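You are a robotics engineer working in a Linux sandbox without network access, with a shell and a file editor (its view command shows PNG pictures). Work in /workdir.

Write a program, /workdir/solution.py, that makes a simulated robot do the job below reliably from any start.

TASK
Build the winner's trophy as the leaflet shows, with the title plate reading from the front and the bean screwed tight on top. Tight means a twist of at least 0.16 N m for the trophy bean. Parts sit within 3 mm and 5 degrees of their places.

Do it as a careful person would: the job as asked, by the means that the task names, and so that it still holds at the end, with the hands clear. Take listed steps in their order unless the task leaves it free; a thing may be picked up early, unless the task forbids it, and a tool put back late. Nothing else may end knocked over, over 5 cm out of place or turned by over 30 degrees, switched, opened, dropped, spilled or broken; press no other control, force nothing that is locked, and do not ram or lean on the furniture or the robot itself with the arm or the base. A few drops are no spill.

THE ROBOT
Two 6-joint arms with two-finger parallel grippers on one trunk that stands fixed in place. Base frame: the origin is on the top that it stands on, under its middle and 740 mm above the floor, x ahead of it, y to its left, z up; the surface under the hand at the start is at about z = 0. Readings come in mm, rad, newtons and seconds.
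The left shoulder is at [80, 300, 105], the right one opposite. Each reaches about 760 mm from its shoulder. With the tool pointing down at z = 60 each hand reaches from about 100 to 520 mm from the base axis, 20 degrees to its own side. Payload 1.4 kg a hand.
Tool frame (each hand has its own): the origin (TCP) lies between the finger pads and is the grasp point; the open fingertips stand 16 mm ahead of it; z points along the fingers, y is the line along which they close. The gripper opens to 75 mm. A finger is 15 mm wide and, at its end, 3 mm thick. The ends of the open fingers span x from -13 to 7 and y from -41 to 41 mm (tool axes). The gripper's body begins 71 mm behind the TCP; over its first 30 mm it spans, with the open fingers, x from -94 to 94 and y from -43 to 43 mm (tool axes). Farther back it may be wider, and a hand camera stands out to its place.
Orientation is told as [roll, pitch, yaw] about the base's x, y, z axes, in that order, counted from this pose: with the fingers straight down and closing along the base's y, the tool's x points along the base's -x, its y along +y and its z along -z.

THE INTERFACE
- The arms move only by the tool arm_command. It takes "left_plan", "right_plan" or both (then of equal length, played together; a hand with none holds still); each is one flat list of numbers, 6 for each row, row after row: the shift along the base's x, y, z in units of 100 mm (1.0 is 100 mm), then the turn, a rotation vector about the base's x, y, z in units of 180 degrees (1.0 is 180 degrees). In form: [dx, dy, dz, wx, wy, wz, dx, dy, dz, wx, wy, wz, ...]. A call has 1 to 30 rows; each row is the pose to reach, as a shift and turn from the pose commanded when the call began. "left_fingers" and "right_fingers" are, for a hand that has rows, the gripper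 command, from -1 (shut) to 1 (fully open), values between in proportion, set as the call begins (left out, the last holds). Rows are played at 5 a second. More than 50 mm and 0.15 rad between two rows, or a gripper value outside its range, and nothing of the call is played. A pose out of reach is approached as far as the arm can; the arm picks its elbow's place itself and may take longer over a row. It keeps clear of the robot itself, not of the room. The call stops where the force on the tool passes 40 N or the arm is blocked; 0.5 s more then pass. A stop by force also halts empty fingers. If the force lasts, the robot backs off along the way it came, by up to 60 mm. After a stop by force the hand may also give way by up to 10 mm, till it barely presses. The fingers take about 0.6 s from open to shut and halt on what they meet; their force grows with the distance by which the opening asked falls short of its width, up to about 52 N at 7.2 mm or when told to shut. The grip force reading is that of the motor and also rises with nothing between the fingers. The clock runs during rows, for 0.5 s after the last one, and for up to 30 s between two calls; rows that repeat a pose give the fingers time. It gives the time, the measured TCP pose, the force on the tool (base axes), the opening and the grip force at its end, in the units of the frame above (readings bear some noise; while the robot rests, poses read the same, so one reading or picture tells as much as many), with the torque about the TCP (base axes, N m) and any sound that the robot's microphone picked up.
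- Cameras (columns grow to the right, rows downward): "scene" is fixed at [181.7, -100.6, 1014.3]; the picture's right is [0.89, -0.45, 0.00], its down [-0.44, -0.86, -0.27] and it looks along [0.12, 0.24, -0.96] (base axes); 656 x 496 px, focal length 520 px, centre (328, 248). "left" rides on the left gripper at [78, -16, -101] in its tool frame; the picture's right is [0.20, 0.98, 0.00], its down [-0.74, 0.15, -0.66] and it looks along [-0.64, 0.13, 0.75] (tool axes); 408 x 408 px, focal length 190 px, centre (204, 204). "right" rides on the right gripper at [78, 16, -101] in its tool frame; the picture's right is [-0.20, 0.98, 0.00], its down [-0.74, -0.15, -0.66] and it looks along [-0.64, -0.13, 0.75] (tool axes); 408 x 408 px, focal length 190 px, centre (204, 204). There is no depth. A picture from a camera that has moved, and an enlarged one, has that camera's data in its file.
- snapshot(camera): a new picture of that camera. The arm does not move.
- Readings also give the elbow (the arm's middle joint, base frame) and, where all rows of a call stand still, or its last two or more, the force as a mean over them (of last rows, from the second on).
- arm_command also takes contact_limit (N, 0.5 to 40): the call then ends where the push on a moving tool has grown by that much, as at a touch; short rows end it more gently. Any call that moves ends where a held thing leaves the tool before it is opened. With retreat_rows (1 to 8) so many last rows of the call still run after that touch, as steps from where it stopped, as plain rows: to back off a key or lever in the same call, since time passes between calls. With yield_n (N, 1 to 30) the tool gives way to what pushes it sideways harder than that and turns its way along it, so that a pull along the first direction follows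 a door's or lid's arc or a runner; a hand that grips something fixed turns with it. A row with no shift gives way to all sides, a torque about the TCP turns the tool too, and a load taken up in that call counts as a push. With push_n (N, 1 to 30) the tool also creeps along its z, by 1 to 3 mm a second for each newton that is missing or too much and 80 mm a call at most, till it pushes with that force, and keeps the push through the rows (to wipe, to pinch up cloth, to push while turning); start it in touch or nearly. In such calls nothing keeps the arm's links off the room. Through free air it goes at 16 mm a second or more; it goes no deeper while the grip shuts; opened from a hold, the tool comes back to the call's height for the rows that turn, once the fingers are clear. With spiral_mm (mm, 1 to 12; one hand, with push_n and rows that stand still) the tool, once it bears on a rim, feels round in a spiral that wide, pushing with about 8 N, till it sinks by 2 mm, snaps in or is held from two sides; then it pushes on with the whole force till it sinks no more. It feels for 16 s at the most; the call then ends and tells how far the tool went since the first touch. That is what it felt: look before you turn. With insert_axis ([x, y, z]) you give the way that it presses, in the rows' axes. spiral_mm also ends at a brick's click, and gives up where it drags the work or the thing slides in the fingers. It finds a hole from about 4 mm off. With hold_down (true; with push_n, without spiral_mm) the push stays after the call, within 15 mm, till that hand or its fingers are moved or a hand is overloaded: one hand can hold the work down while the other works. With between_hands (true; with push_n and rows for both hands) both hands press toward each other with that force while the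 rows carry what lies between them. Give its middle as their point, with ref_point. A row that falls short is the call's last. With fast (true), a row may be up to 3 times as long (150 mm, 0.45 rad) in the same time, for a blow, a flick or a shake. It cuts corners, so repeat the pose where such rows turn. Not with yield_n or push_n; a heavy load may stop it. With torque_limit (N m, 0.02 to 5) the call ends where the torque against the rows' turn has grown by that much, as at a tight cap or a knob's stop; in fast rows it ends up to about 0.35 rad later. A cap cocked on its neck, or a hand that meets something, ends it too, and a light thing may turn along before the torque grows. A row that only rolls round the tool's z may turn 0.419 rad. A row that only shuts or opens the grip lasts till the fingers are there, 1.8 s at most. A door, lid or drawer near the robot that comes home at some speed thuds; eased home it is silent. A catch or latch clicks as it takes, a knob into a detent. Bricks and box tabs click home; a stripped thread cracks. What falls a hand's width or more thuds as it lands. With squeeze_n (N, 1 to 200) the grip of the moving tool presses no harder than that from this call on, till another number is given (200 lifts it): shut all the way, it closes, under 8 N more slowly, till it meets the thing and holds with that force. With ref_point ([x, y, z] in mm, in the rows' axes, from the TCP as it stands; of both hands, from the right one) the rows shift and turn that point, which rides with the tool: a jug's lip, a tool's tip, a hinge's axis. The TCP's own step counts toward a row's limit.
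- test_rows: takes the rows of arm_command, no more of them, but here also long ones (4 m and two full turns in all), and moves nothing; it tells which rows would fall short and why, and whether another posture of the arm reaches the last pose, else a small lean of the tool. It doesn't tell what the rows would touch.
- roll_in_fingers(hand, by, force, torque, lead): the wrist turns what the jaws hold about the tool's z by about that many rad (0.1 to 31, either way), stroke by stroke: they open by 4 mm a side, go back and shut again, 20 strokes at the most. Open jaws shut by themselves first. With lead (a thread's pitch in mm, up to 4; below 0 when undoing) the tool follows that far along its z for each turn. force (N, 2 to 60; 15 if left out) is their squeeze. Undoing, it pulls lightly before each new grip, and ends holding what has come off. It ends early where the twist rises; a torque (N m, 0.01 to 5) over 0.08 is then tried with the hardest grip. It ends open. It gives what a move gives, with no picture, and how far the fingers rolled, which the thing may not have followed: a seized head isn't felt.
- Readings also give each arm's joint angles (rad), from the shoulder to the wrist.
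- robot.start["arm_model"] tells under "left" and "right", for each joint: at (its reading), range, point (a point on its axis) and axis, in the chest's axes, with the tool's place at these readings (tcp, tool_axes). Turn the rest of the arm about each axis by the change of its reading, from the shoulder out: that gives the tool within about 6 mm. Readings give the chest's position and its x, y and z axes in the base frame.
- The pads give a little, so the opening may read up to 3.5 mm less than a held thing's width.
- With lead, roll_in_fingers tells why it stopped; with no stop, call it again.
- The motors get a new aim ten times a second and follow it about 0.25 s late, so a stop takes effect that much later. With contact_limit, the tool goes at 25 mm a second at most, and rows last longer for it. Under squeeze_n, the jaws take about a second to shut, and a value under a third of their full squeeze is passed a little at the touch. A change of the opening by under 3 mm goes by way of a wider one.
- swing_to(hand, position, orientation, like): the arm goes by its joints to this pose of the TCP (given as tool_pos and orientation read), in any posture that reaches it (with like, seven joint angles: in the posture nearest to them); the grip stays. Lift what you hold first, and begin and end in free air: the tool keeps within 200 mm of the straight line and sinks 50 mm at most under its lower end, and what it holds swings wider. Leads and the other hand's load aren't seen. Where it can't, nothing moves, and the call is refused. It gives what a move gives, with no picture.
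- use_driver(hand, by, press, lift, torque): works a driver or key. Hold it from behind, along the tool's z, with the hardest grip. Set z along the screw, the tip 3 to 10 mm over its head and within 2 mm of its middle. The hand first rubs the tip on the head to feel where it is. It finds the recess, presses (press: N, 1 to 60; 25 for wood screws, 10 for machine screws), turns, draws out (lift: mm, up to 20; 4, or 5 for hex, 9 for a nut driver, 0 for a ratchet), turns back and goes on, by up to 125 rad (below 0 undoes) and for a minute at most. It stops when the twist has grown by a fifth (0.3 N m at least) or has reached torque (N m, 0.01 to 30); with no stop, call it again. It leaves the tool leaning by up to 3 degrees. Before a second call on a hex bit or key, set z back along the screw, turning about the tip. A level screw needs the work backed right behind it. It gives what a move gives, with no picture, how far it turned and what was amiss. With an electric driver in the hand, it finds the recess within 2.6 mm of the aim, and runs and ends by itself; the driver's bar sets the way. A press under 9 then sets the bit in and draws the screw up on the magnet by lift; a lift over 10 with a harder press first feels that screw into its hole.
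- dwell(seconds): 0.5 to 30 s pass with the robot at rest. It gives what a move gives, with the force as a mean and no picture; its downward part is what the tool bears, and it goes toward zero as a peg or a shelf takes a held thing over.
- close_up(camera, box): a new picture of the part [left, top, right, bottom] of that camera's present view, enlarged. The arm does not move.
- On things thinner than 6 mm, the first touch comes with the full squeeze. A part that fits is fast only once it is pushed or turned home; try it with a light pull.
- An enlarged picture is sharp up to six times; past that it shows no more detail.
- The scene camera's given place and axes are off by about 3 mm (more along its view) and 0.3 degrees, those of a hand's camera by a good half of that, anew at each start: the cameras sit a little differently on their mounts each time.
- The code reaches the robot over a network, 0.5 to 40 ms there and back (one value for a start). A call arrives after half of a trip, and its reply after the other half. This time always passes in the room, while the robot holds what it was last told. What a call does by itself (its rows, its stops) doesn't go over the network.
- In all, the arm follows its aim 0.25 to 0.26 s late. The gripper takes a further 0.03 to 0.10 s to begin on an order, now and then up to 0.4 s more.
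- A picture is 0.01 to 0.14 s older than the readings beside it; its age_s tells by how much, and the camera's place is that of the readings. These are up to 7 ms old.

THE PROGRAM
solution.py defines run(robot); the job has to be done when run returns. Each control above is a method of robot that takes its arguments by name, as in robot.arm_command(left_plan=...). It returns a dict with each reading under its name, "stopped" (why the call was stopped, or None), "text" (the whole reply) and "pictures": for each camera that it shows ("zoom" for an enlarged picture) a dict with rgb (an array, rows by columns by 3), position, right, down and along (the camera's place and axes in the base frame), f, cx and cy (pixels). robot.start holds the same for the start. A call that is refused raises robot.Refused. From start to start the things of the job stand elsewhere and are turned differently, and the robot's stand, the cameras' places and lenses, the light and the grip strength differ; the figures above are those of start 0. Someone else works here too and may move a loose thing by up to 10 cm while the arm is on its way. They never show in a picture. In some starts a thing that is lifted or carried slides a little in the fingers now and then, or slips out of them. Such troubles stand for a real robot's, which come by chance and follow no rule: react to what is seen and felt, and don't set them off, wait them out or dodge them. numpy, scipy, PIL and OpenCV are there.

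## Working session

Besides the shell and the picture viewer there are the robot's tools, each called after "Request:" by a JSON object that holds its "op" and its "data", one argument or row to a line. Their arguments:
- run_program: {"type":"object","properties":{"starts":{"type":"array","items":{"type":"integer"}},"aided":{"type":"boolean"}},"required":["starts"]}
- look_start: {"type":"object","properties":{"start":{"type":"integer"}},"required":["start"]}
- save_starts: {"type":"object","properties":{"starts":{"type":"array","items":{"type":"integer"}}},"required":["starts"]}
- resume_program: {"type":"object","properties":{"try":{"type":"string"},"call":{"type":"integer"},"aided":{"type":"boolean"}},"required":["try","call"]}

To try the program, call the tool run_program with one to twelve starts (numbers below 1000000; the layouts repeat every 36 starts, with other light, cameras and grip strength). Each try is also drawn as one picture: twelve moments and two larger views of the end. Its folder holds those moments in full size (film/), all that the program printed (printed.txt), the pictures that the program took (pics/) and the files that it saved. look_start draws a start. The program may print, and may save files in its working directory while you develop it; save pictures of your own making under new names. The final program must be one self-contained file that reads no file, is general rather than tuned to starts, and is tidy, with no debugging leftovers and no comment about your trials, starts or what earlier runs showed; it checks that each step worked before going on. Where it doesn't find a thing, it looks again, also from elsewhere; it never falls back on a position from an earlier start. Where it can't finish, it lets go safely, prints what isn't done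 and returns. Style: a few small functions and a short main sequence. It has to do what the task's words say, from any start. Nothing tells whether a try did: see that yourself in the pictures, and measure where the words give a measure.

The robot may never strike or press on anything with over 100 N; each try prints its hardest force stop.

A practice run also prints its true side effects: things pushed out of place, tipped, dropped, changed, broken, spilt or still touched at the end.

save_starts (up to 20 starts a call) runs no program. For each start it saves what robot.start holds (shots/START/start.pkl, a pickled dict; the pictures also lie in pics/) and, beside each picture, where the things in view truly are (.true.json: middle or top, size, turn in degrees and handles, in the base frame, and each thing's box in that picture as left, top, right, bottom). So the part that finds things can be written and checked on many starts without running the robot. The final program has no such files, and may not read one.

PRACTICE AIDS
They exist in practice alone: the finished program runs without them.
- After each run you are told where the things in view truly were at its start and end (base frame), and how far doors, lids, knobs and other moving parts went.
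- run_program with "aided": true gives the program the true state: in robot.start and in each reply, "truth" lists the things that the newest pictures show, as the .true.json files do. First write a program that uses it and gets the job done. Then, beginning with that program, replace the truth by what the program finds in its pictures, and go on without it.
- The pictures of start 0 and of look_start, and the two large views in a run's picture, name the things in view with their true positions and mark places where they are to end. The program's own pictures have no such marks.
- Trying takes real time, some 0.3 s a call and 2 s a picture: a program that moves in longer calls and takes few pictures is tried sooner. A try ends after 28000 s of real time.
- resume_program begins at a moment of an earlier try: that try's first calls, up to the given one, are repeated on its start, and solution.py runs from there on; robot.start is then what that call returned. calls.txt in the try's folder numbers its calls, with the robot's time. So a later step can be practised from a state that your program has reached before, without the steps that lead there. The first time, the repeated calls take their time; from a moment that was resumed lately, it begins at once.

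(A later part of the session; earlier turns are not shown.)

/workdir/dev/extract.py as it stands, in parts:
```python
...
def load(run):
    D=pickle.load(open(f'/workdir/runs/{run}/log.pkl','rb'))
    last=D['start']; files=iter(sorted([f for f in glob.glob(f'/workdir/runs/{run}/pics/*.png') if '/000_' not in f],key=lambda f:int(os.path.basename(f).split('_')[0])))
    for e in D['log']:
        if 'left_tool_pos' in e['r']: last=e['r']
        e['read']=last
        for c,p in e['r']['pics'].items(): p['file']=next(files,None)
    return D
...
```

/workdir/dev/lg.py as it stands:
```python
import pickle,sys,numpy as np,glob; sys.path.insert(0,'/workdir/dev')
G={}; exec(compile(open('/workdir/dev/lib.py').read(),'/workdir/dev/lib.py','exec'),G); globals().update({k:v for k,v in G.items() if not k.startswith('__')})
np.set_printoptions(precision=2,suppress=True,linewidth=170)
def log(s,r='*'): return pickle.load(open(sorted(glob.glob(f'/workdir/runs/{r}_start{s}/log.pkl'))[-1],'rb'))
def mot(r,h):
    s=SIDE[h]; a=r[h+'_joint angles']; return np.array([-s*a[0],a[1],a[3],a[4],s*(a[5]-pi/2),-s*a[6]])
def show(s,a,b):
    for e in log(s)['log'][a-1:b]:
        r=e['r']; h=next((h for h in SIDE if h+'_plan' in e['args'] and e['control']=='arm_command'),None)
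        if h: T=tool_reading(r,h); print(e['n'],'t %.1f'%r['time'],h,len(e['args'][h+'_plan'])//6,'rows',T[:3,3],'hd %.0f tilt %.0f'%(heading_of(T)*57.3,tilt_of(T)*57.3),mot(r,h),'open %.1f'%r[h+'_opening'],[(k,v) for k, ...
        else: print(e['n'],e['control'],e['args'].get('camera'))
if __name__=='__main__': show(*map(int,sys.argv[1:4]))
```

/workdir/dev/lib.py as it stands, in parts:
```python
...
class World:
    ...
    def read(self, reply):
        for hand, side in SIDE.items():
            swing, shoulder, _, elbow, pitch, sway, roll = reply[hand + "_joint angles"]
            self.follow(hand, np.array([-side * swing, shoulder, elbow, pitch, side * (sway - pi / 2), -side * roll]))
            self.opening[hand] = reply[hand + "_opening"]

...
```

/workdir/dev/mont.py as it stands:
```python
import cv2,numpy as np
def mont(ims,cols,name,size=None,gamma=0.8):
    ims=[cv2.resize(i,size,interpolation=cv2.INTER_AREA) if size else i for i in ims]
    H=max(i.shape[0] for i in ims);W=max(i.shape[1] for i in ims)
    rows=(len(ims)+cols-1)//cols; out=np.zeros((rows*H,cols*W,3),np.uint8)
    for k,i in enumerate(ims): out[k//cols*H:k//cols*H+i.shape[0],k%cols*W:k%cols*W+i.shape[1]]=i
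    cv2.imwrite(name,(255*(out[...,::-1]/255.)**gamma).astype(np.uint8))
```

```bash
cd /workdir; echo == 191; grep -v "   fit" runs/043_start191/notes.txt | awk '/===== cup/{f=1} f' | grep -E "handle|turn cup|TROUBLE|=====|inspect" | cut -c1-150 | head -30; echo; grep "fit" runs/043_start191/notes.txt | tail -12 | cut -c1-100
```

```text
== 191
[320] ===== cup right tilt 35 ends 0.0 heading 26
[338] inspect cup left {'cup', 'saucer', 'plinth'} [-0.06 -0.07  0.95] <cup 242 -198 165 y174 t0>
[339] handle left -186 lead 16.6 <cup 242 -198 165 y174 t0> plinth est 0.3 <plinth 240 -200 105 y-90 t0>
[339] turn cup right 97.5071819857932 -12.476753263294398 75.00552460445631
[352] handle left -112 lead 4.1 <cup 248 -208 165 y-110 t0> plinth est 0.2 <plinth 240 -200 105 y-90 t0>
[354] handle right -111 lead 18.0 <cup 248 -208 165 y-110 t0> plinth est 0.1 <plinth 240 -200 105 y-90 t0>
[354] turn cup left 22.50165738133692 -83.74001504355596 22.50165738133692
[366] handle left -100 lead 0.5 <cup 252 -210 165 y-88 t0> plinth est 0.1 <plinth 240 -200 105 y-90 t0>
[369] handle left -100 lead 0.9 <cup 252 -210 165 y-88 t0> plinth est -0.1 <plinth 240 -200 105 y-90 t0>
[371] handle left -88 lead 2.3 <cup 252 -210 165 y-88 t0> plinth est -0.1 <plinth 240 -200 105 y-90 t0>
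[371] TROUBLE cup the cup's handle is not seen clearly <cup 252 -210 165 y-88 t0>
[372] inspect cup left set() [-0.46 -0.21  0.35] <cup 252 -210 165 y-88 t0>
[372] inspect cup right set() [-0.46 -0.21  0.35] <cup 252 -210 165 y-88 t0>
[374] inspect cup left {'cup', 'saucer', 'plinth'} [-0.48 -0.21  0.36] <cup 252 -210 165 y-88 t0>
[375] handle left -35 lead 0.0 <cup 252 -210 165 y-88 t0> plinth est -0.1 <plinth 240 -200 105 y-90 t0>
[376] handle left -35 lead 0.0 <cup 252 -210 165 y-88 t0> plinth est -0.1 <plinth 240 -200 105 y-90 t0>
[378] handle left -88 lead 2.2 <cup 252 -210 165 y-88 t0> plinth est -0.1 <plinth 240 -200 105 y-90 t0>
[378] TROUBLE cup the cup's handle is not seen clearly <cup 252 -210 165 y-88 t0>
[379] inspect cup left set() [-0.51 -0.24  0.32] <cup 252 -210 165 y-88 t0>
[379] inspect cup right set() [-0.51 -0.24  0.32] <cup 252 -210 165 y-88 t0>
[381] inspect cup left {'cup', 'saucer', 'plinth'} [-0.59 -0.25 -0.05] <cup 252 -210 165 y-88 t0>
[383] handle left -99 lead 0.1 <cup 252 -210 165 y-88 t0> plinth est -0.2 <plinth 240 -200 105 y-90 t0>
[385] handle left -99 lead 0.2 <cup 252 -210 165 y-88 t0> plinth est -0.2 <plinth 240 -200 105 y-90 t0>
[387] handle left -88 lead 1.0 <cup 252 -210 165 y-88 t0> plinth est -0.2 <plinth 240 -200 105 y-90 t0>
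[387] TROUBLE cup the cup's handle is not seen clearly <cup 252 -210 165 y-88 t0>
[388] inspect cup left set() [-0.57 -0.24  0.14] <cup 252 -210 165 y-88 t0>
[388] inspect cup right set() [-0.57 -0.24  0.14] <cup 252 -210 165 y-88 t0>
[390] inspect cup left {'cup', 'saucer', 'plinth'} [-0.58 -0.22  0.82] <cup 252 -210 165 y-88 t0>
[392] handle left -26 lead 0.1 <cup 252 -210 165 y-88 t0> plinth est -0.2 <plinth 240 -200 105 y-90 t0>
[394] handle left -26 lead 0.1 <cup 252 -210 165 y-88 t0> plinth est -0.2 <plinth 240 -200 105 y-90 t0>

[412]    fit left cup share 0.79 side 0.2 depth 0.1 (d 279 f 835)
[415]    fit left plinth share 0.59 side 0.4 depth 0.2 (d 323 f 652)
[415]    fit left saucer share 0.96 side 0.5 depth 0.3 (d 245 f 652)
[415]    fit left cup share 0.80 side 0.1 depth -0.1 (d 232 f 652)
[416]    fit left plinth share 0.81 side 0.1 depth 0.1 (d 324 f 424)
[417]    fit left saucer share 0.93 side 0.0 depth -0.0 (d 245 f 700)
[417]    fit left cup share 0.82 side 0.0 depth -0.1 (d 231 f 700)
[418]    fit left plinth share 0.85 side 0.1 depth 0.1 (d 324 f 424)
[419]    fit left saucer share 0.95 side 0.0 depth -0.0 (d 245 f 700)
[419]    fit left cup share 0.81 side 0.0 depth -0.0 (d 231 f 700)
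[421]    fit left saucer share 0.92 side 0.3 depth 0.1 (d 285 f 826)
[421]    fit left cup share 0.79 side 0.2 depth 0.1 (d 278 f 826)
```

```bash
cd /workdir && echo == 189; grep -v "   fit" runs/043_start189/notes.txt | awk '/DONE lid/{f=1} f' | grep -vE "tried|ROUND|every row|search" | cut -c1-190 | head -50
```

```text
== 189
[359] DONE lid wall 832
[360] SAVED lid 507.5
[369] closed bean 21.2 [ 1.64 -0.52  0.05] [ 0.15 -0.18 -0.06] [-0.47 -0.33  1.03]
[371] ===== bean right tilt 35 ends 0.0 heading 64
[373] seen {'plinth', 'lid', 'bean'} [ 0.21  3.04 24.43] sd [0.82 1.21 0.95] in hand [ 3.75 -0.42  2.09 -0.53 -3.83  4.34]
[373] TROUBLE bean the right arm cannot reach along its way <bean 250 100 265 y-103 t1>
[377] stand down bean [ 330. -210.    0.]
[393] closed bean 20.9 [ 0.34 -0.37 -0.56] [-0.2   0.2  -0.21] [ 0.89 -0.22  1.43]
[395] ===== bean right tilt 35 ends 0.0 heading 64
[397] seen {'plinth', 'lid', 'bean'} [ 3.39 -0.73 24.16] sd [0.8  1.19 0.94] in hand [ 2.89 -0.29  0.84 -0.52 -3.77  3.45]
[397] TROUBLE bean the right arm cannot reach along its way <bean 253 97 265 y-107 t0>
[400] stand down bean [ 330. -210.    0.]
[416] closed bean 21.2 [ 1.11 -0.18  0.63] [-0.   -0.05 -0.08] [-0.48 -0.7   0.98]
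[418] ===== bean right tilt 35 ends 0.0 heading 64
[420] seen {'plinth', 'lid', 'bean'} [-0.48  7.24 21.7 ] sd [0.81 1.19 0.95] in hand [ 3.58 -0.46  1.84 -0.67 -3.85  4.8 ]
[420] TROUBLE bean the right arm cannot reach along its way <bean 249 104 263 y-103 t0>
[423] stand down bean [ 330. -210.    0.]
[432] refused bean left 35.00257814874628
[443] closed bean 29.9 [3.93 2.64 5.42] [ 0.11  0.8  -0.11] [-2.38  5.01  0.46]
[445] ===== bean left tilt 35 ends 0.0 heading -5
[446] STOPPED stopped in row 8 (left hand): the held thing left the tool; the commanded pose is now the measured one
[446] !! heard thud
[446] TROUBLE bean the left arm was stopped: stopped in row 8 (left hand): the held thing left the tool; the commanded pose is now the measured one <bean 330 -124 29 y-126 t0>
[464] closed bean 20.9 [ 1.26  0.97 -0.33] [-0.08  0.09  0.03] [0.16 0.1  1.36]
[466] ===== bean right tilt 35 ends 0.0 heading 64
[468] seen {'plinth', 'lid', 'bean'} [ 2.54  2.53 26.24] sd [0.79 1.18 0.94] in hand [ 3.43 -0.42  1.37 -0.74 -3.77  2.68]
[468] TROUBLE bean the right arm cannot reach along its way <bean 253 100 267 y-108 t0>
[472] stand down bean [ 330. -210.    0.]
[488] closed bean 22.0 [ 0.2  -0.31  0.08] [-0.04 -0.08  0.17] [0.35 0.6  2.19]
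[490] stand down bean [ 330. -210.    0.]
[506] closed bean 22.0 [-0.36  0.87  0.08] [ 0.05 -0.09 -0.12] [0.45 0.1  1.67]
[508] ===== bean right tilt 35 ends 0.0 heading 64
[511] seen {'plinth', 'lid', 'bean'} [ 2.26  1.84 20.98] sd [0.8  1.2  0.93] in hand [ 1.21  0.16  0.21  1.26 -2.67  0.45]
[514] seen {'bean', 'lid'} [-0.7   1.38  3.84] sd [0.74 1.05 0.93] in hand [ 1.25  0.14  0.26  1.45 -3.08  0.74]
[515] at -4 [-0.55  0.14 -1.2 ] [-1.1  0.9 -0.3]
[516] pushed [-0.92 -0.06 -2.06] [1.7 3.9 5.3]
[521] inspect bean left set() [-0.  0.  6.] <bean 240 99 232 y-173 t26>
[522] inspect bean right {'lid'} [0. 0. 6.] <bean 240 99 232 y-173 t26>
[524] inspect bean left {'lid'} [-0. -0.  6.] <bean 240 99 232 y-173 t26>
[526] inspect bean right {'lid'} [-0. -0.  6.] <bean 240 99 232 y-173 t26>
[528] inspect bean right {'lid'} [0. 0. 6.] <bean 240 99 232 y-173 t26>
[528] TROUBLE bean the bean is not seen in its place <bean 240 99 232 y-173 t26>
[579] !! heard thud
```

```bash
cd /workdir && python dev/lg.py 189 369 378 | cut -c1-150; python dev/lg.py 189 508 521 | cut -c1-150; grep "fit" runs/043_start189/notes.txt | awk -F'[][]' '$2>=507 && $2<=521' | cut -c1-110; cat > tmp/py.py <<'E'
exec(open('/workdir/dev/lg.py').read().split("if __name__")[0])
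D=log(189,'043')
for e in D['log'][506:522]:
    T={t['name'].split()[-1]:t for t in e['r'].get('truth') or []}
    if 'bean' in T: print(e['n'],T['bean']['centre'],T['bean']['yaw'],T['bean']['tilt'])
from mont import mont
ims=[cv2.imdecode(b,1)[...,::-1] for n,b in D['shots'] if 509<=n<=521]
mont(ims,4,'/workdir/tmp/m.png',(330,330))
E
python tmp/py.py
```

```text
369 t 519.8 right 7 rows [ 424.9 -202.6   33.4] hd -7 tilt 34 [ 0.33  0.15  2.09  0.36 -0.25  0.38] open 21.2 []
370 t 521.1 right 4 rows [ 423.4 -203.7   55.4] hd -7 tilt 33 [ 0.32  0.12  2.03  0.46 -0.24  0.38] open 21.2 []
371 t 522.2 right 3 rows [ 422.5 -203.9  100.4] hd -7 tilt 33 [ 0.32  0.08  1.89  0.64 -0.24  0.38] open 21.2 []
372 t 526.1 right 14 rows [252.3  90.8 273. ] hd 64 tilt 34 [ 1.11  0.47  0.68  1.4   0.02 -0.01] open 21.2 []
373 close_up right
374 t 528.6 right 7 rows [252.5  92.  272.5] hd 64 tilt 34 [1.11 0.48 0.66 1.41 0.02 0.  ] open 21.2 []
375 t 530.6 right 7 rows [252.5  92.  272.5] hd 64 tilt 34 [1.11 0.48 0.66 1.41 0.02 0.  ] open 21.2 []
376 t 535.2 right 20 rows [ 316.2 -482.2  367. ] hd -36 tilt 60 [-0.62 -0.3   1.37  1.03 -0.01  0.01] open 21.2 []
377 t 536.2 right 2 rows [ 324.2 -477.7  365. ] hd -33 tilt 60 [-0.6  -0.3   1.39  1.    0.02 -0.01] open 21.2 []
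378 t 541.5 right 12 rows [ 332.1 -206.5  104. ] hd 19 tilt 29 [ 0.33 -0.24  2.15  0.71  0.01  0.01] open 21.2 []
508 t 740.1 right 3 rows [ 330.1 -215.4  103.7] hd 59 tilt 34 [ 0.14 -0.19  2.11  0.84  0.47 -0.79] open 22.0 []
509 t 743.6 right 13 rows [255.6  90.5 269.5] hd 64 tilt 34 [ 1.1   0.46  0.71  1.38  0.02 -0.01] open 22.0 []
510 t 744.9 left 2 rows [321.6 480.3 361. ] hd 35 tilt 60 [ 0.6  -0.3   1.41  1.    0.   -0.  ] open 0.0 []
511 close_up right
512 t 746.1 right 2 rows [253.6  89.9 268.5] hd 63 tilt 31 [1.11 0.57 0.5  1.52 0.01 0.01] open 22.0 []
513 t 748.1 right 7 rows [254.8  90.7 253.8] hd 63 tilt 31 [1.1  0.5  0.69 1.42 0.01 0.01] open 22.0 []
514 close_up right
515 t 750.6 right 8 rows [255.9  88.8 248.4] hd 63 tilt 31 [1.1  0.45 0.8  1.35 0.02 0.  ] open 22.0 []
516 t 752.4 right 6 rows [255.5  88.1 247.7] hd 63 tilt 33 [1.1  0.41 0.88 1.29 0.02 0.  ] open 22.0 []
517 t 755.2 right 11 rows [252.5  92.8 248.3] hd 31 tilt 32 [ 1.18  0.54  0.65  1.48 -0.3   0.57] open 22.0 []
518 t 756.1 right 2 rows [254.5  93.5 250.3] hd 31 tilt 32 [ 1.17  0.53  0.65  1.47 -0.3   0.57] open 22.0 []
519 t 757.4 right 3 rows [254.3  92.9 257.6] hd 31 tilt 33 [ 1.17  0.52  0.66  1.46 -0.3   0.57] open 51.1 []
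520 t 758.8 right 4 rows [255.4  89.3 247.9] hd 47 tilt 34 [ 1.15  0.38  0.93  1.26 -0.17  0.28] open 51.1 []
521 t 760.7 right 7 rows [225.1  58.1 292.5] hd 47 tilt 35 [ 1.19  0.33  0.79  1.45 -0.19  0.3 ] open 51.1 []
[511]    fit right plinth share 0.89 side 0.3 depth -0.0 (d 321 f 528)
[511]    fit right lid share 0.90 side 0.0 depth -0.0 (d 170 f 528)
[511]    fit right bean share 0.92 side 0.4 depth -0.4 (d 135 f 528)
[514]    fit right lid share 0.92 side 1.1 depth -0.0 (d 162 f 525)
[514]    fit right bean share 0.86 side 0.1 depth -0.2 (d 135 f 525)
507 [331.0, -212.0, 53.0] -148.0 0
508 [331.0, -212.0, 98.0] -148.0 0
509 [252.0, 99.0, 262.0] -142.0 1
510 [252.0, 99.0, 262.0] -142.0 1
511 [252.0, 99.0, 262.0] -142.0 1
512 [250.0, 98.0, 261.0] -143.0 3
513 [250.0, 100.0, 245.0] -143.0 3
514 [250.0, 100.0, 245.0] -143.0 3
515 [251.0, 98.0, 240.0] -143.0 3
516 [251.0, 97.0, 240.0] -143.0 1
517 [250.0, 100.0, 240.0] -175.0 2
518 [250.0, 102.0, 241.0] -175.0 2
519 [241.0, 106.0, 232.0] -178.0 28
520 [240.0, 101.0, 232.0] -173.0 26
521 [240.0, 99.0, 232.0] -173.0 26
522 [240.0, 99.0, 232.0] -173.0 26
```

View /workdir/tmp/m.png

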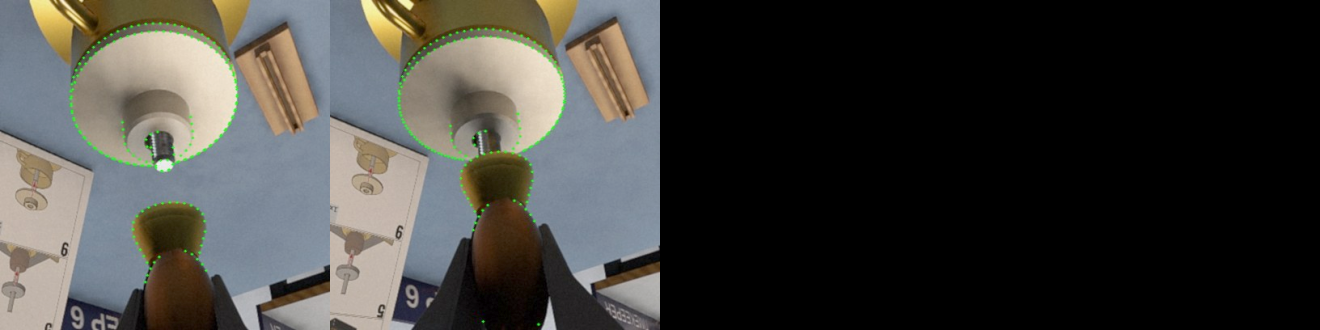

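```bash
cd /workdir && export OMP_NUM_THREADS=1; cat > tmp/bn.py <<'E'
import glob,re,pickle,numpy as np
rows=[]
for d in sorted(glob.glob('/workdir/runs/0[34]*_start*')):
    if int(d.split('/')[-1][:3]) not in (34,35,37,38,42,43): continue
    try: N=open(d+'/notes.txt').read(); D=pickle.load(open(d+'/log.pkl','rb'))
    except Exception: continue
    if '===== bean' not in N: continue
    N=N[N.index('===== bean'):]; byn={e['n']:e for e in D['log']}
    for m in re.finditer(r'\[(\d+)\] pushed \[([^\]]*)\]',N):
        n=int(m.group(1)); z=float(m.group(2).split()[2]); tz=[]
        for k in (n,n+1,n+3):
            T={t['name'].split()[-1]:t for t in byn[k]['r'].get('truth') or []}; tz.append(T['bean']['centre'][2] if 'bean' in T else -1)
        rows.append((z,tz,d.split('/')[-1]))
rows.sort(); print(len(rows),np.percentile([r[0] for r in rows],[0,10,50,90,100])); print(rows[-7:]); print(sorted(r[1][0] for r in rows))
E
python tmp/bn.py; grep -v "   fit" runs/043_start188/notes.txt | grep -E "=====|TROUBLE|closed|stand down|refused|pushed|wiggled|at -4|heard|reach" | grep -v "every row" | awk '/===== column/{f=1} f' | grep -v "closed bean" | cut -c1-170 | head -48
```

```text
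59 [-6.1   -5.742 -5.21  -4.488 -0.09 ]
[(-4.51, [235.0, 235.0, 235.0], '043_start193'), (-4.4, [235.0, 235.0, 235.0], '038_start160'), (-3.21, [238.0, 234.0, 234.0], '043_start190'), (-2.16, [238.0, 234.0, 234.0], '035_start137'), (-2.16, [238.0, 235.0, 235.0], '043_start192'), (-2.06, [240.0, 240.0, 232.0], '043_start189'), (-0.09, [239.0, 235.0, 235.0], '037_start150')]
[235.0, 235.0, 235.0, 235.0, 235.0, 235.0, 235.0, 235.0, 235.0, 235.0, 235.0, 235.0, 235.0, 235.0, 235.0, 235.0, 235.0, 235.0, 235.0, 235.0, 235.0, 235.0, 235.0, 235.0, 235.0, 235.0, 235.0, 235.0, 235.0, 235.0, 235.0, 235.0, 235.0, 235.0, 235.0, 235.0, 235.0, 235.0, 235.0, 235.0, 235.0, 235.0, 235.0, 235.0, 235.0, 235.0, 235.0, 235.0, 235.0, 235.0, 235.0, 235.0, 235.0, 235.0, 238.0, 238.0, 238.0, 239.0, 240.0]
[136] ===== column left tilt 35 ends 0.0 heading -25
[138] TROUBLE column the left arm was stopped: stopped in row 7 (left hand): the held thing left the tool; the commanded pose is now the measured one <column 383 428 17 y
[174] closed column 33.0 [0.4  0.29 0.28] [-0.13 -0.06 -0.02] [-0.11 -0.46  1.  ]
[176] ===== column left tilt 78 ends 5.5 heading -25
[185] at -4 [ 2.28 -0.99 -1.38] [-1.2  0.5  3.3]
[186] pushed [ 4.06 -1.94 -1.66] [-2.7  1.6  4.8]
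[187] wiggled [  0.32   0.19 -21.11] [-0.4 -2.1 -1.8]
[208] closed collar 40.8 [ 0.21 -1.46 -0.37] [ 0.06  0.24 -0.24] [2.3  1.4  1.23]
[210] ===== collar right tilt 35 ends 0.0 heading 46
[211] !! left hand out of reach, approached as far as the arm can row 7 (row 7: the arm would meet the other arm; short by 29.0 mm and 0.035 rad)
[211] TROUBLE collar the left arm was stopped: left hand out of reach, approached as far as the arm can <collar 420 -11 82 y-27 t2>
[219] ===== collar right tilt 35 ends 0.0 heading 46
[228] at -4 [ 0.46 -0.47 -2.98] [2.1 1.1 2. ]
[229] pushed [  0.5   -0.36 -17.7 ] [1.8 1.8 3.3]
[254] closed stem 0.0 [ -7.16 -24.04  18.05] [ 2.43 -1.5  -1.76] [-0.84 -0.69  1.03]
[254] TROUBLE stem the fingers did not get the stem <stem 139 83 10 y-25 t0>
[273] closed stem 24.1 [-6.6  -7.41  3.07] [ 1.1  -1.25 -0.72] [ 0.96 -0.03  3.06]
[275] ===== stem left tilt 35 ends 0.0 heading -55
[299] TROUBLE stem the stem does not go into its place <stem 324 -75 249 y-55 t7>
[306] ===== stem left tilt 39 ends 0.0 heading -55
[319] at -4 [-0.04  2.61  0.35] [ 1.3 -4.1  2.4]
[320] pushed [ 0.89  0.52 -2.94] [ 0.2 -3.5  4. ]
[321] wiggled [ -0.98   0.33 -15.09] [-1.1 -1.9  0.4]
[342] closed saucer 26.4 [0.63 0.09 0.68] [-0.09  0.05 -0.28] [-0.46  0.43  2.06]
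[344] ===== saucer right tilt 35 ends 0.0 heading 46
[354] at -4 [-0.34  0.19 -4.67] [1.9 3.  2.3]
[355] pushed [ -0.52  -0.48 -18.59] [1.5 3.4 0.6]
[367] !! left hand out of reach, approached as far as the arm can row 16 (row 16: joint 4 at its end (1 is at the shoulder); short by 18.0 mm and 0.087 rad)
[367] TROUBLE cup the left arm was stopped: left hand out of reach, approached as far as the arm can <cup 465 271 19 y72 t0>
[382] closed cup 56.9 [ 1.36  0.31 -0.06] [0.15 0.07 0.15] [ 1.42 -0.6   2.29]
[384] ===== cup left tilt 42 ends 0.0 heading -91
[393] at -4 [-0.95  0.91 -2.33] [ 4.  -2.9  3. ]
[394] pushed [ -0.83   0.97 -19.95] [ 3.  -4.1  1.9]
[413] closed cup 56.9 [1.09 0.8  0.31] [-0.16 -0.22 -0.03] [ 0.5  -0.33  1.7 ]
[431] closed lid 22.4 [1.33 0.12 1.04] [ 0.34 -0.    0.06] [0.53 0.46 1.62]
[433] ===== lid right tilt 35 ends 0.0 heading 46
[442] at -4 [ 0.49 -0.08 -2.93] [2.5 2.2 3. ]
[443] pushed [ -0.47  -0.31 -17.93] [3.3 2.2 2.8]
[463] ===== bean right tilt 35 ends 0.0 heading 94
[477] at -4 [-0.13 -0.74 -4.39] [6.1 2.  6.3]
[478] pushed [ 1.12  0.03 -5.43] [3.  1.3 6.7]
```

```bash
cd /workdir && wc -l src/* && cat src/h_views.py
```

```text
  121 src/a_geometry.py
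   40 src/b_shapes.py
   94 src/c_arms.py
  143 src/d_world.py
  202 src/e_outlines.py
  235 src/f_recognising.py
  216 src/g_motion.py
  143 src/h_views.py
  231 src/i_plans.py
  289 src/j_steps.py
  199 src/k_job.py
 1913 total
# ---------------------------------------------------------------- looking for things

HIGH_VIEW, LOW_VIEW = (-0.39, 1.565, 1.42, 0, 0), (-0.36, 1.92, 1.405, 0, 0)  # postures, but for the swing


def rest_posture(hand):
    return np.array([0.6 * SIDE[hand], -0.3, 1.4, 1.0, 0, 0])


def go_to_rest(rig, hand):
    rig.travel(hand, rest_posture(hand))


def bearing(hand, point):
    return atan2(point[1] - 300 * SIDE[hand], point[0] - 60)


def lookouts(world, hand, point, distances, tilts, others=(None,)):
    """Free postures from which the hand's camera has a clear sight of the point, best first."""
    space, mount = Space(world, hand, floor=lowest_safe(world), others=others), world.tree[hand + " camera"][1][:3, 3]
    screens = world.bodies(name for name in ("leaflet", "stand") if name in world.tree)
    screens += world.arm_bodies(OTHER[hand], others[0])
    for swing, distance, tilt in itertools.product((0, 20, -20, 40, -40, 65, -65, 90, -90), distances, tilts):
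        axes = pointing(bearing(hand, point) + radians(swing), radians(tilt))
        tool = pose(point - carry(axes, mount + distance * np.array([-0.26, 0.1 * SIDE[hand], 0.96]))) @ axes
        joints = world.solve(hand, tool, 0.06)
        if joints is not None and wrist_out(chain(hand, joints)) > 100 and space.room(joints) > 18:
            if not hidden(carry(tool, mount), point[None], screens, 0)[0]:
                yield joints


def rise(rig, hand):
    """From wherever the hand starts, straight up and then back to a high posture."""
    tool = rig.world.frame(hand)
    heading = bearing(hand, tool[:3, 3])
    back = -30 * np.array([np.cos(heading), np.sin(heading), 0]) * (norm(tool[:2, 3] - (60, 300 * SIDE[hand])) > 300)
    rig.line(hand, pose((*(tool[:3, 3] + back)[:2], 270)) @ pointing(heading, radians(45)))


def calibrate(rig, hand):
    """Finds how the camera sits on its mount, from the open fingertips."""
    rig.world.put("fingertips", hand, pose(), spread(0.05, 0.05))
    rig.measure(hand, "fingertips", (0, 0, 10), 46)
    del rig.world.tree["fingertips"]


def look_round(rig, camera):
    """Takes a close look at all that stands out in a camera's picture. Gives the names of the things recognised."""
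    wide = rig.view(camera)
    segments, looked_at = Segments(wide), []
    for patch in segments.patches:
        if any(old[patch].mean() > 0.5 and (name and not rig.world.lost or patch.sum() > 0.6 * old.sum())
               for old, name in looked_at):
            continue
        if any(segments.guesses(patch)):
            pixels = np.argwhere(patch)[:, ::-1] + 0.5
            point = wide.ground(pixels.mean(0, keepdims=True))[0]
            radius = (1.5 * np.abs(pixels - pixels.mean(0)).max() + 4) * wide.project(point)[1] / wide.focal
            view = rig.view(camera, point, radius)
            looked_at.append((patch, view and recognise(view, point)))
    return {name for _, name in looked_at if name}


def stations():
    """Cameras and postures that together show the whole table. A camera without a posture looks as it stands."""
    yield from ((camera, None) for camera in ("scene", *SIDE))
    for folded, swings in ((HIGH_VIEW, (-10, 35, -45)), (LOW_VIEW, (-80, -25, 30, 85, -110)),
                           (HIGH_VIEW, (80, 10, -80))):
        for swing, hand in itertools.product(swings, SIDE):
            yield hand, np.r_[radians(swing) * SIDE[hand], folded]
        yield "scene", None


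def closer_look(world, point, count):
    """A camera and a posture for a look down on a point, another for each count."""
    near = "left" if point[1] > 0 else "right"
    choices = ((hand, joints) for hand in (near, OTHER[near])[::-1 if count % 2 else 1]
               for joints in lookouts(world, hand, point, (260, 330, 420), (15, 35, 0)))
    folded = near, np.r_[np.clip(bearing(near, point) + 0.3 * (count - 2), -2, 2), LOW_VIEW]  # shows the arm's foot
    return next(itertools.islice(choices, 9 * (count // 2), None), folded if count else ("scene", None))


def visit(rig, hand, posture):
    """Goes to a posture if there is room for that, and tells whether it did."""
    if Space(rig.world, hand, floor=lowest_safe(rig.world)).room(posture) < 10:
        return False
    with contextlib.suppress(NoWay):
        rig.travel(hand, posture)
        return True
    return False


def visit_any(rig, hand, postures):
    return any(visit(rig, hand, joints) for joints in itertools.islice(postures, 4))


def viewpoints(rig, point):
    """Gives one hand after the other to look at a point: first as they stand, then from more and more sides."""
    for skip, hand in itertools.product((None, 0, 9, 27), SIDE):
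        choices = itertools.islice(lookouts(rig.world, hand, point, (230, 280, 340), (50, 35, 65)), skip, None)
        if skip is None or visit_any(rig, hand, choices):
            yield hand


def search(rig, wanted):
    """Looks from more and more places till the wanted things are all found. Hunches are followed first."""
    world, tour, visits = rig.world, stations(), rig.world.visits
    visits.clear()
    while missing := [name for name in wanted if name not in world.found]:
        hunch = next((name for name in missing if name in world.hunches and visits[name] < 5), None)
        if hunch:
            camera, posture = closer_look(world, world.hunches.pop(hunch)[1], visits[hunch])
            visits[hunch] += 1
        else:
            camera, posture = next(tour, (None, None))
        note('search',missing,hunch,camera,posture)
        if camera is None:
            raise NotFound(f"not found: {', '.join(missing)}")
        if posture is None or not world.things(camera) and visit(rig, camera, posture):
            look_round(rig, camera)


def survey(rig):
    """Finds all things, and lets each hand's camera take its bearings from the plinth and the rod."""
    world = rig.world
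    look_round(rig, "scene")
    for hand in SIDE:
        calibrate(rig, hand)
        rise(rig, hand)
    for hand in SIDE:
        rig.play(hand, [np.r_[radians(-55) * SIDE[hand], HIGH_VIEW]])
        look_round(rig, hand)
    search(rig, TINTS)
    for hand in SIDE:
        go_to_rest(rig, hand)
    for hand in SIDE:
        for spot, radius, distances, tilts in (((0, 0, 80), 150, (330, 300, 360), (30, 45, 20)),
                                               ((ROD_X, 0, ROD_TOP - 15), 40, (260, 230, 300, 350), (60, 45, 75, 30))):
            point = carry(world.frame("plinth"), spot)
            visit_any(rig, hand, lookouts(world, hand, point, distances, tilts))
            rig.measure(hand, "plinth", spot, radius)
```

```bash
cd /workdir && cat src/i_plans.py
```

```text
# ---------------------------------------------------------------- planning grips

# The width between the fingers, and how high the fingertips stay above the part's base.
GRIPS = dict(foot=(56, 1.8), column=(34, 6), collar=(42, 1.8), stem=(26, 2.5), saucer=(28, 13.5), cup=(57, 22),
             lid=(24, 9), bean=(23, 22), plate=(3, 22))
SEAT = dict(zip(ORDER + ["bean"], PLINTH_TOP + np.cumsum([0] + [HEIGHT[name] for name in ORDER])), plate=PLINTH_TOP)
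MOUTH = dict(dict.fromkeys(SEAT, ROD_TOP), plate=51.0)  # where a part begins to go on or in
FINAL_YAW = dict(plate=0.0, cup=radians(-88.5))  # tightening the bean drags the cup on a little
STEEP = radians(57)  # from this tilt on, the rod passes the palm
TILTS = dict(standing=(35, 28, 42, 22, 15, 0, -15, -24, -30), lying=(-12, -4, -22, 5, 18, 30, 42),
             plate=(10, 20, 30, 0))  # degrees, the best first
SWINGS = np.radians([0, 15, -15, 30, -30, 45, -45, 60, -60, 75, -75, 90, -90, 105, -105, 120, -120, 135, -135])


def width_in(name, grip):
    """A part that lies may also be taken by its ends."""
    return HEIGHT[name] if abs(grip[2, 1]) > 0.7 else GRIPS[name][0]


def opening_for(name, grip=DOWN):
    return min(width_in(name, grip) + (30 if name == "bean" else 22), 75)


def grip_on(name, heading, tilt, lying=False):
    """The tool in the part's frame, with heading and tilt counted on the ground that bears the part."""
    side = (-1 if tilt < 0 else 1, 1, 1)
    ground, corner = (inv(LIES[name]), (-6, 0, 4)) if lying else (np.eye(4), (-2.5, 0, GRIPS[name][1]))
    return ground @ pose(turn=heading * Z) @ pose(np.multiply(corner, side)) @ pointing(0, tilt) @ pose(-CORNER * side)


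def grip_of(world, name):
    return inv(world.frame(name)) @ world.frame(world.parent(name))


def lies(world, name):
    """Whether a part is on its side, or was taken from there."""
    upright = -grip_of(world, name)[2, 2] if world.parent(name) in SIDE else world.frame(name)[2, 2]
    return name in LIES and upright < 0.62


def heading_of(tool):
    return atan2(-tool[0, 1], tool[1, 1])


def tilt_of(tool):
    return atan2(-tool[2, 0], -tool[2, 2])


def over(world, name, height, yaw=0.0):
    """A part's frame at some height on the upright line through its place."""
    return world.frame("plinth") @ pose((SLOT_X if name == "plate" else ROD_X, 0, height), yaw * Z)


def holding(world, name, grip, height, heading):
    """The tool that holds a part over its place, with the hand at this heading in the plinth's frame."""
    return over(world, name, height, heading - heading_of(grip)) @ grip


def above(tool, height=70):
    """The tool raised. If it is tilted backward it also straightens, for the wrist would run out."""
    return raised(tool, height) @ pose(turn=-np.clip(-tilt_of(tool) - 0.15, 0, 0.4) * height / 70 * Y)


def least_room(space, tools):
    """The least clearance over these tool poses; below zero if one is out of reach."""
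    postures = [space.world.solve(space.hand, tool, 0.05) for tool in tools]
    if any(joints is None for joints in postures):
        return -99.0
    return min(space.room(joints, 20.0) for joints in postures)


def working_space(world, hand, name):
    """The room for a hand at the trophy, where its fingers may come close to the parts below."""
    close = [part for part in ORDER if SEAT[part] < SEAT[name]] + ["lid"] * (name == "cup")
    return Space(world, hand, GRIPS[name][0] + 12, [name, *close], {}, -5, [rest_posture(OTHER[hand])])


def standoffs(tool, distances):
    """Poses behind this one: along the fingers or, in case the arm runs out, flatter or steeper."""
    return [pose(carry(pointing(heading_of(tool), tilt), -distance * Z)) @ raised(tool, 3)
            for distance in distances for tilt in (*np.linspace(tilt_of(tool), pi / 2, 6), 1.1, 0.8)]


def standoff(world, hand, tool):
    behind = standoffs(tool, [60])
    return next((end for end in behind if world.solve(hand, end, 0.05) is not None), behind[0])


def way_out(space, tool):
    """Where an open hand can draw back to, and the room on its way there, as far as that matters."""
    best = None, -np.inf
    for end in standoffs(tool, (60, 45, 30)):
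        room = least_room(space, between(tool, end, 32))
        if room > 6:
            return end, room
        best = max(best, (end, room), key=lambda way: way[1])
    return best


def leaned(name, grip, tilt):
    """The grip after the hand has pivoted about its pads to another tilt."""
    pads = pose((GRIPS[name][1] + 5) * Z, heading_of(grip) * Z)
    return pads @ pose(turn=(tilt_of(grip) - tilt) * Y) @ inv(pads) @ grip


def way_down(world, hand, name, grip, heading):
    """Heights and grips that take a part down to its place, as far as the hand has room."""
    space, way, height = working_space(world, hand, name), [], MOUTH[name] + 22
    while True:
        if height < MOUTH[name] - 45 and SEAT[name] + GRIPS[name][1] < ROD_TOP - 80 and tilt_of(grip) < STEEP - 0.01:
            turned = leaned(name, grip, STEEP)
            if least_room(space, [holding(world, name, turned, way[-1][0], heading)]) > 8:
                grip = turned
                way.append((way[-1][0], grip))
        if least_room(space, [holding(world, name, grip, max(height, PLINTH_TOP + 7), heading)]) < 7:
            return way
        way.append((height, grip))
        if height == SEAT[name]:
            return way
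        height = max(height - 14, SEAT[name])


def best_way_down(world, hand, name, grip):
    """The cost, the hand's heading and the way with which it gets a part closest to its place."""
    line, best = over(world, name, 0), (np.inf, None, [])
    swings = dict(plate=[], bean=np.radians(range(48, -1, -6))).get(name, SWINGS[:11])
    right = [FINAL_YAW[name] + heading_of(grip)] if name in FINAL_YAW else []
    for heading in right + [bearing(hand, line[:3, 3]) - yaw_of(line) + swing for swing in swings]:
        way = way_down(world, hand, name, grip, heading)
        if way and way[-1][0] <= max(MOUTH[name] - 35, SEAT[name]):
            last = holding(world, name, way[-1][1], way[-1][0], heading)
            cost = way[-1][0] - SEAT[name] + 25 * (right not in ([], [heading]))
            cost += 100 * (way_out(working_space(world, hand, name), last)[1] < 3)
            if cost < best[0] - 5:
                best = cost, heading, way
            if way[-1][0] == SEAT[name] and cost < 100:
                break
    return best


def headings_on(name, base):
    """Headings of the hand, in the part's frame, at which the fingers find a good hold."""
    if name in ("plate", "bean"):
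        return [pi / 2, -pi / 2] if name == "plate" else [0, pi, 0.5, -0.5, pi + 0.5, pi - 0.5, pi / 2, -pi / 2]
    return [heading for heading in base + SWINGS if name != "cup" or abs(np.sin(heading)) < 0.82]


def failed_before(world, hand, tool):
    """Whether the hand has gone for a part in nearly this pose twice already."""
    return sum(other == hand and norm((tool - old)[:3, 3]) < 25 and norm(turn_of(inv(old) @ tool)) < 0.2
               for other, old in world.grasps) > 1


def room_for(world, hand, name, frame, grip):
    """The clearance of an open hand that comes down round a loose part, which may be on the plinth."""
    space = Space(world, hand, opening_for(name, grip), [name] + ["rest"] * (name == "plate"), {}, None,
                  [rest_posture(OTHER[hand])])
    return least_room(space, [raised(frame @ grip, 3 * (frame[2, 3] > 35)), above(frame @ grip)])


def grips_at(world, hand, name, tilt):
    """Rooms and grips with which the hand can take the part from where it stands, the roomiest first."""
    frame, lying = world.frame(name), lies(world, name)
    headings = np.arange(4) * pi / 2 if lying else headings_on(name, bearing(hand, frame[:3, 3]) - yaw_of(frame))
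    grips = [grip_on(name, heading, tilt, lying) for heading in headings]
    grips = [grip for grip in grips if not failed_before(world, hand, frame @ grip)]
    rooms = [room_for(world, hand, name, frame, grip) for grip in grips]
    return [(rooms[i], grips[i]) for i in np.argsort(np.negative(rooms), kind="stable") if rooms[i] > 3]


def best_plan(world, name):
    """The hand and the grip with which a part is best taken from where it stands."""
    plans, lying = [], lies(world, name)
    tilts = TILTS["plate" if name == "plate" else "lying" if lying else "standing"]
    for hand, (rank, tilt) in itertools.product(SIDE, enumerate(tilts)):
        price = 3 * rank + abs(norm(world.frame(name)[:2, 3] - (60, 300 * SIDE[hand])) - 300) / 100
        if plans and min(plan[0] for plan in plans) < price:
            continue
        for room, grip in grips_at(world, hand, name, radians(tilt))[:None if lying or name in FINAL_YAW else 1]:
            cost = best_way_down(world, hand, name, grip)[0]
            plans.append((price + 20 - room + 20 / room - 1 + min(cost, 200), hand, grip))
    if not plans:
        raise Trouble(f"no hand can take the {name}")
    return min(plans, key=lambda plan: plan[0])[1:]


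def best_hand(world, name):
    """The least cost at which a part goes into its place from a well-chosen grip, and the hand for that."""
    return min((best_way_down(world, hand, name, grip_on(name, 0, radians(35)))[0], hand) for hand in SIDE)


def good_spot(world, hand, name, grip):
    """A free spot where this hand can put a part down; if possible, to be taken well by the best hand for it."""
    here, tried = world.frame(name)[:3, 3], copy.deepcopy(world)
    lie, tilt, swings = (LIES[name], -0.2, SWINGS[:17]) if lies(world, name) else (np.eye(4), 0.61, (0, 0.5, -0.5))
    others = world.bodies(thing for thing in world.things() if thing != name)
    points = sorted(corners(range(120, 460, 35), range(-490, 500, 35), (0,)), key=lambda point: norm(point - here))
    for taker, point, swing in itertools.product((best_hand(world, name)[1], hand, None), points, swings):
        place = pose(point, (bearing(hand, point) + swing - heading_of(lie @ grip)) * Z) @ lie
        tried.put(name, None, place, spread(0, 0))
        if clearance(tried.bodies([name]), others) > 30 and room_for(world, hand, name, place, grip) > 10:
            if not taker or any(room > 10 and then[2, 0] < -0.3 for room, then in grips_at(tried, taker, name, tilt)):
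                return place
    raise Trouble(f"there is no free spot for the {name}")


def swing_range(world, hand, name, tilt):
    """The least and the greatest heading, in the plinth's frame, at which a hand can hold a part on the rod."""
    space, line = working_space(world, hand, name), over(world, name, 0)
    middle, heights = bearing(hand, line[:3, 3]) - yaw_of(line), (SEAT[name], SEAT[name] + 9)

    def free(heading):
        tools = [over(world, name, z) @ grip_on(name, heading, tilt) for z in heights]
        return least_room(space, tools + [standoff(world, hand, tools[0])] * (name == "cup")) > 8

    return [[middle, *itertools.takewhile(free, middle + sign * np.radians(range(3, 90, 3)))][-1] for sign in (-1, 1)]


def best_stroke(world, angle):
    """The hand, its tilt, heading and turn that take the cup farthest through this angle, clear of the handle."""
    strokes = []
    for hand, tilt in itertools.product(SIDE, np.radians([40, 55])):
        low, high = swing_range(world, hand, "cup", tilt)
        for heading in np.linspace(low, high, 25):
            turn = np.clip(heading + angle, low, high) - heading
            if abs(np.sin(heading - turn_in_place(world, "cup"))) < 0.78:
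                cost = abs(angle - turn) + 0.02 * (abs(2 * heading + turn - low - high) + low - high + tilt)
                strokes.append((cost, hand, tilt, heading, turn))
    if not strokes:
        raise Trouble("no hand can turn the cup")
    return min(strokes)[1:]
```

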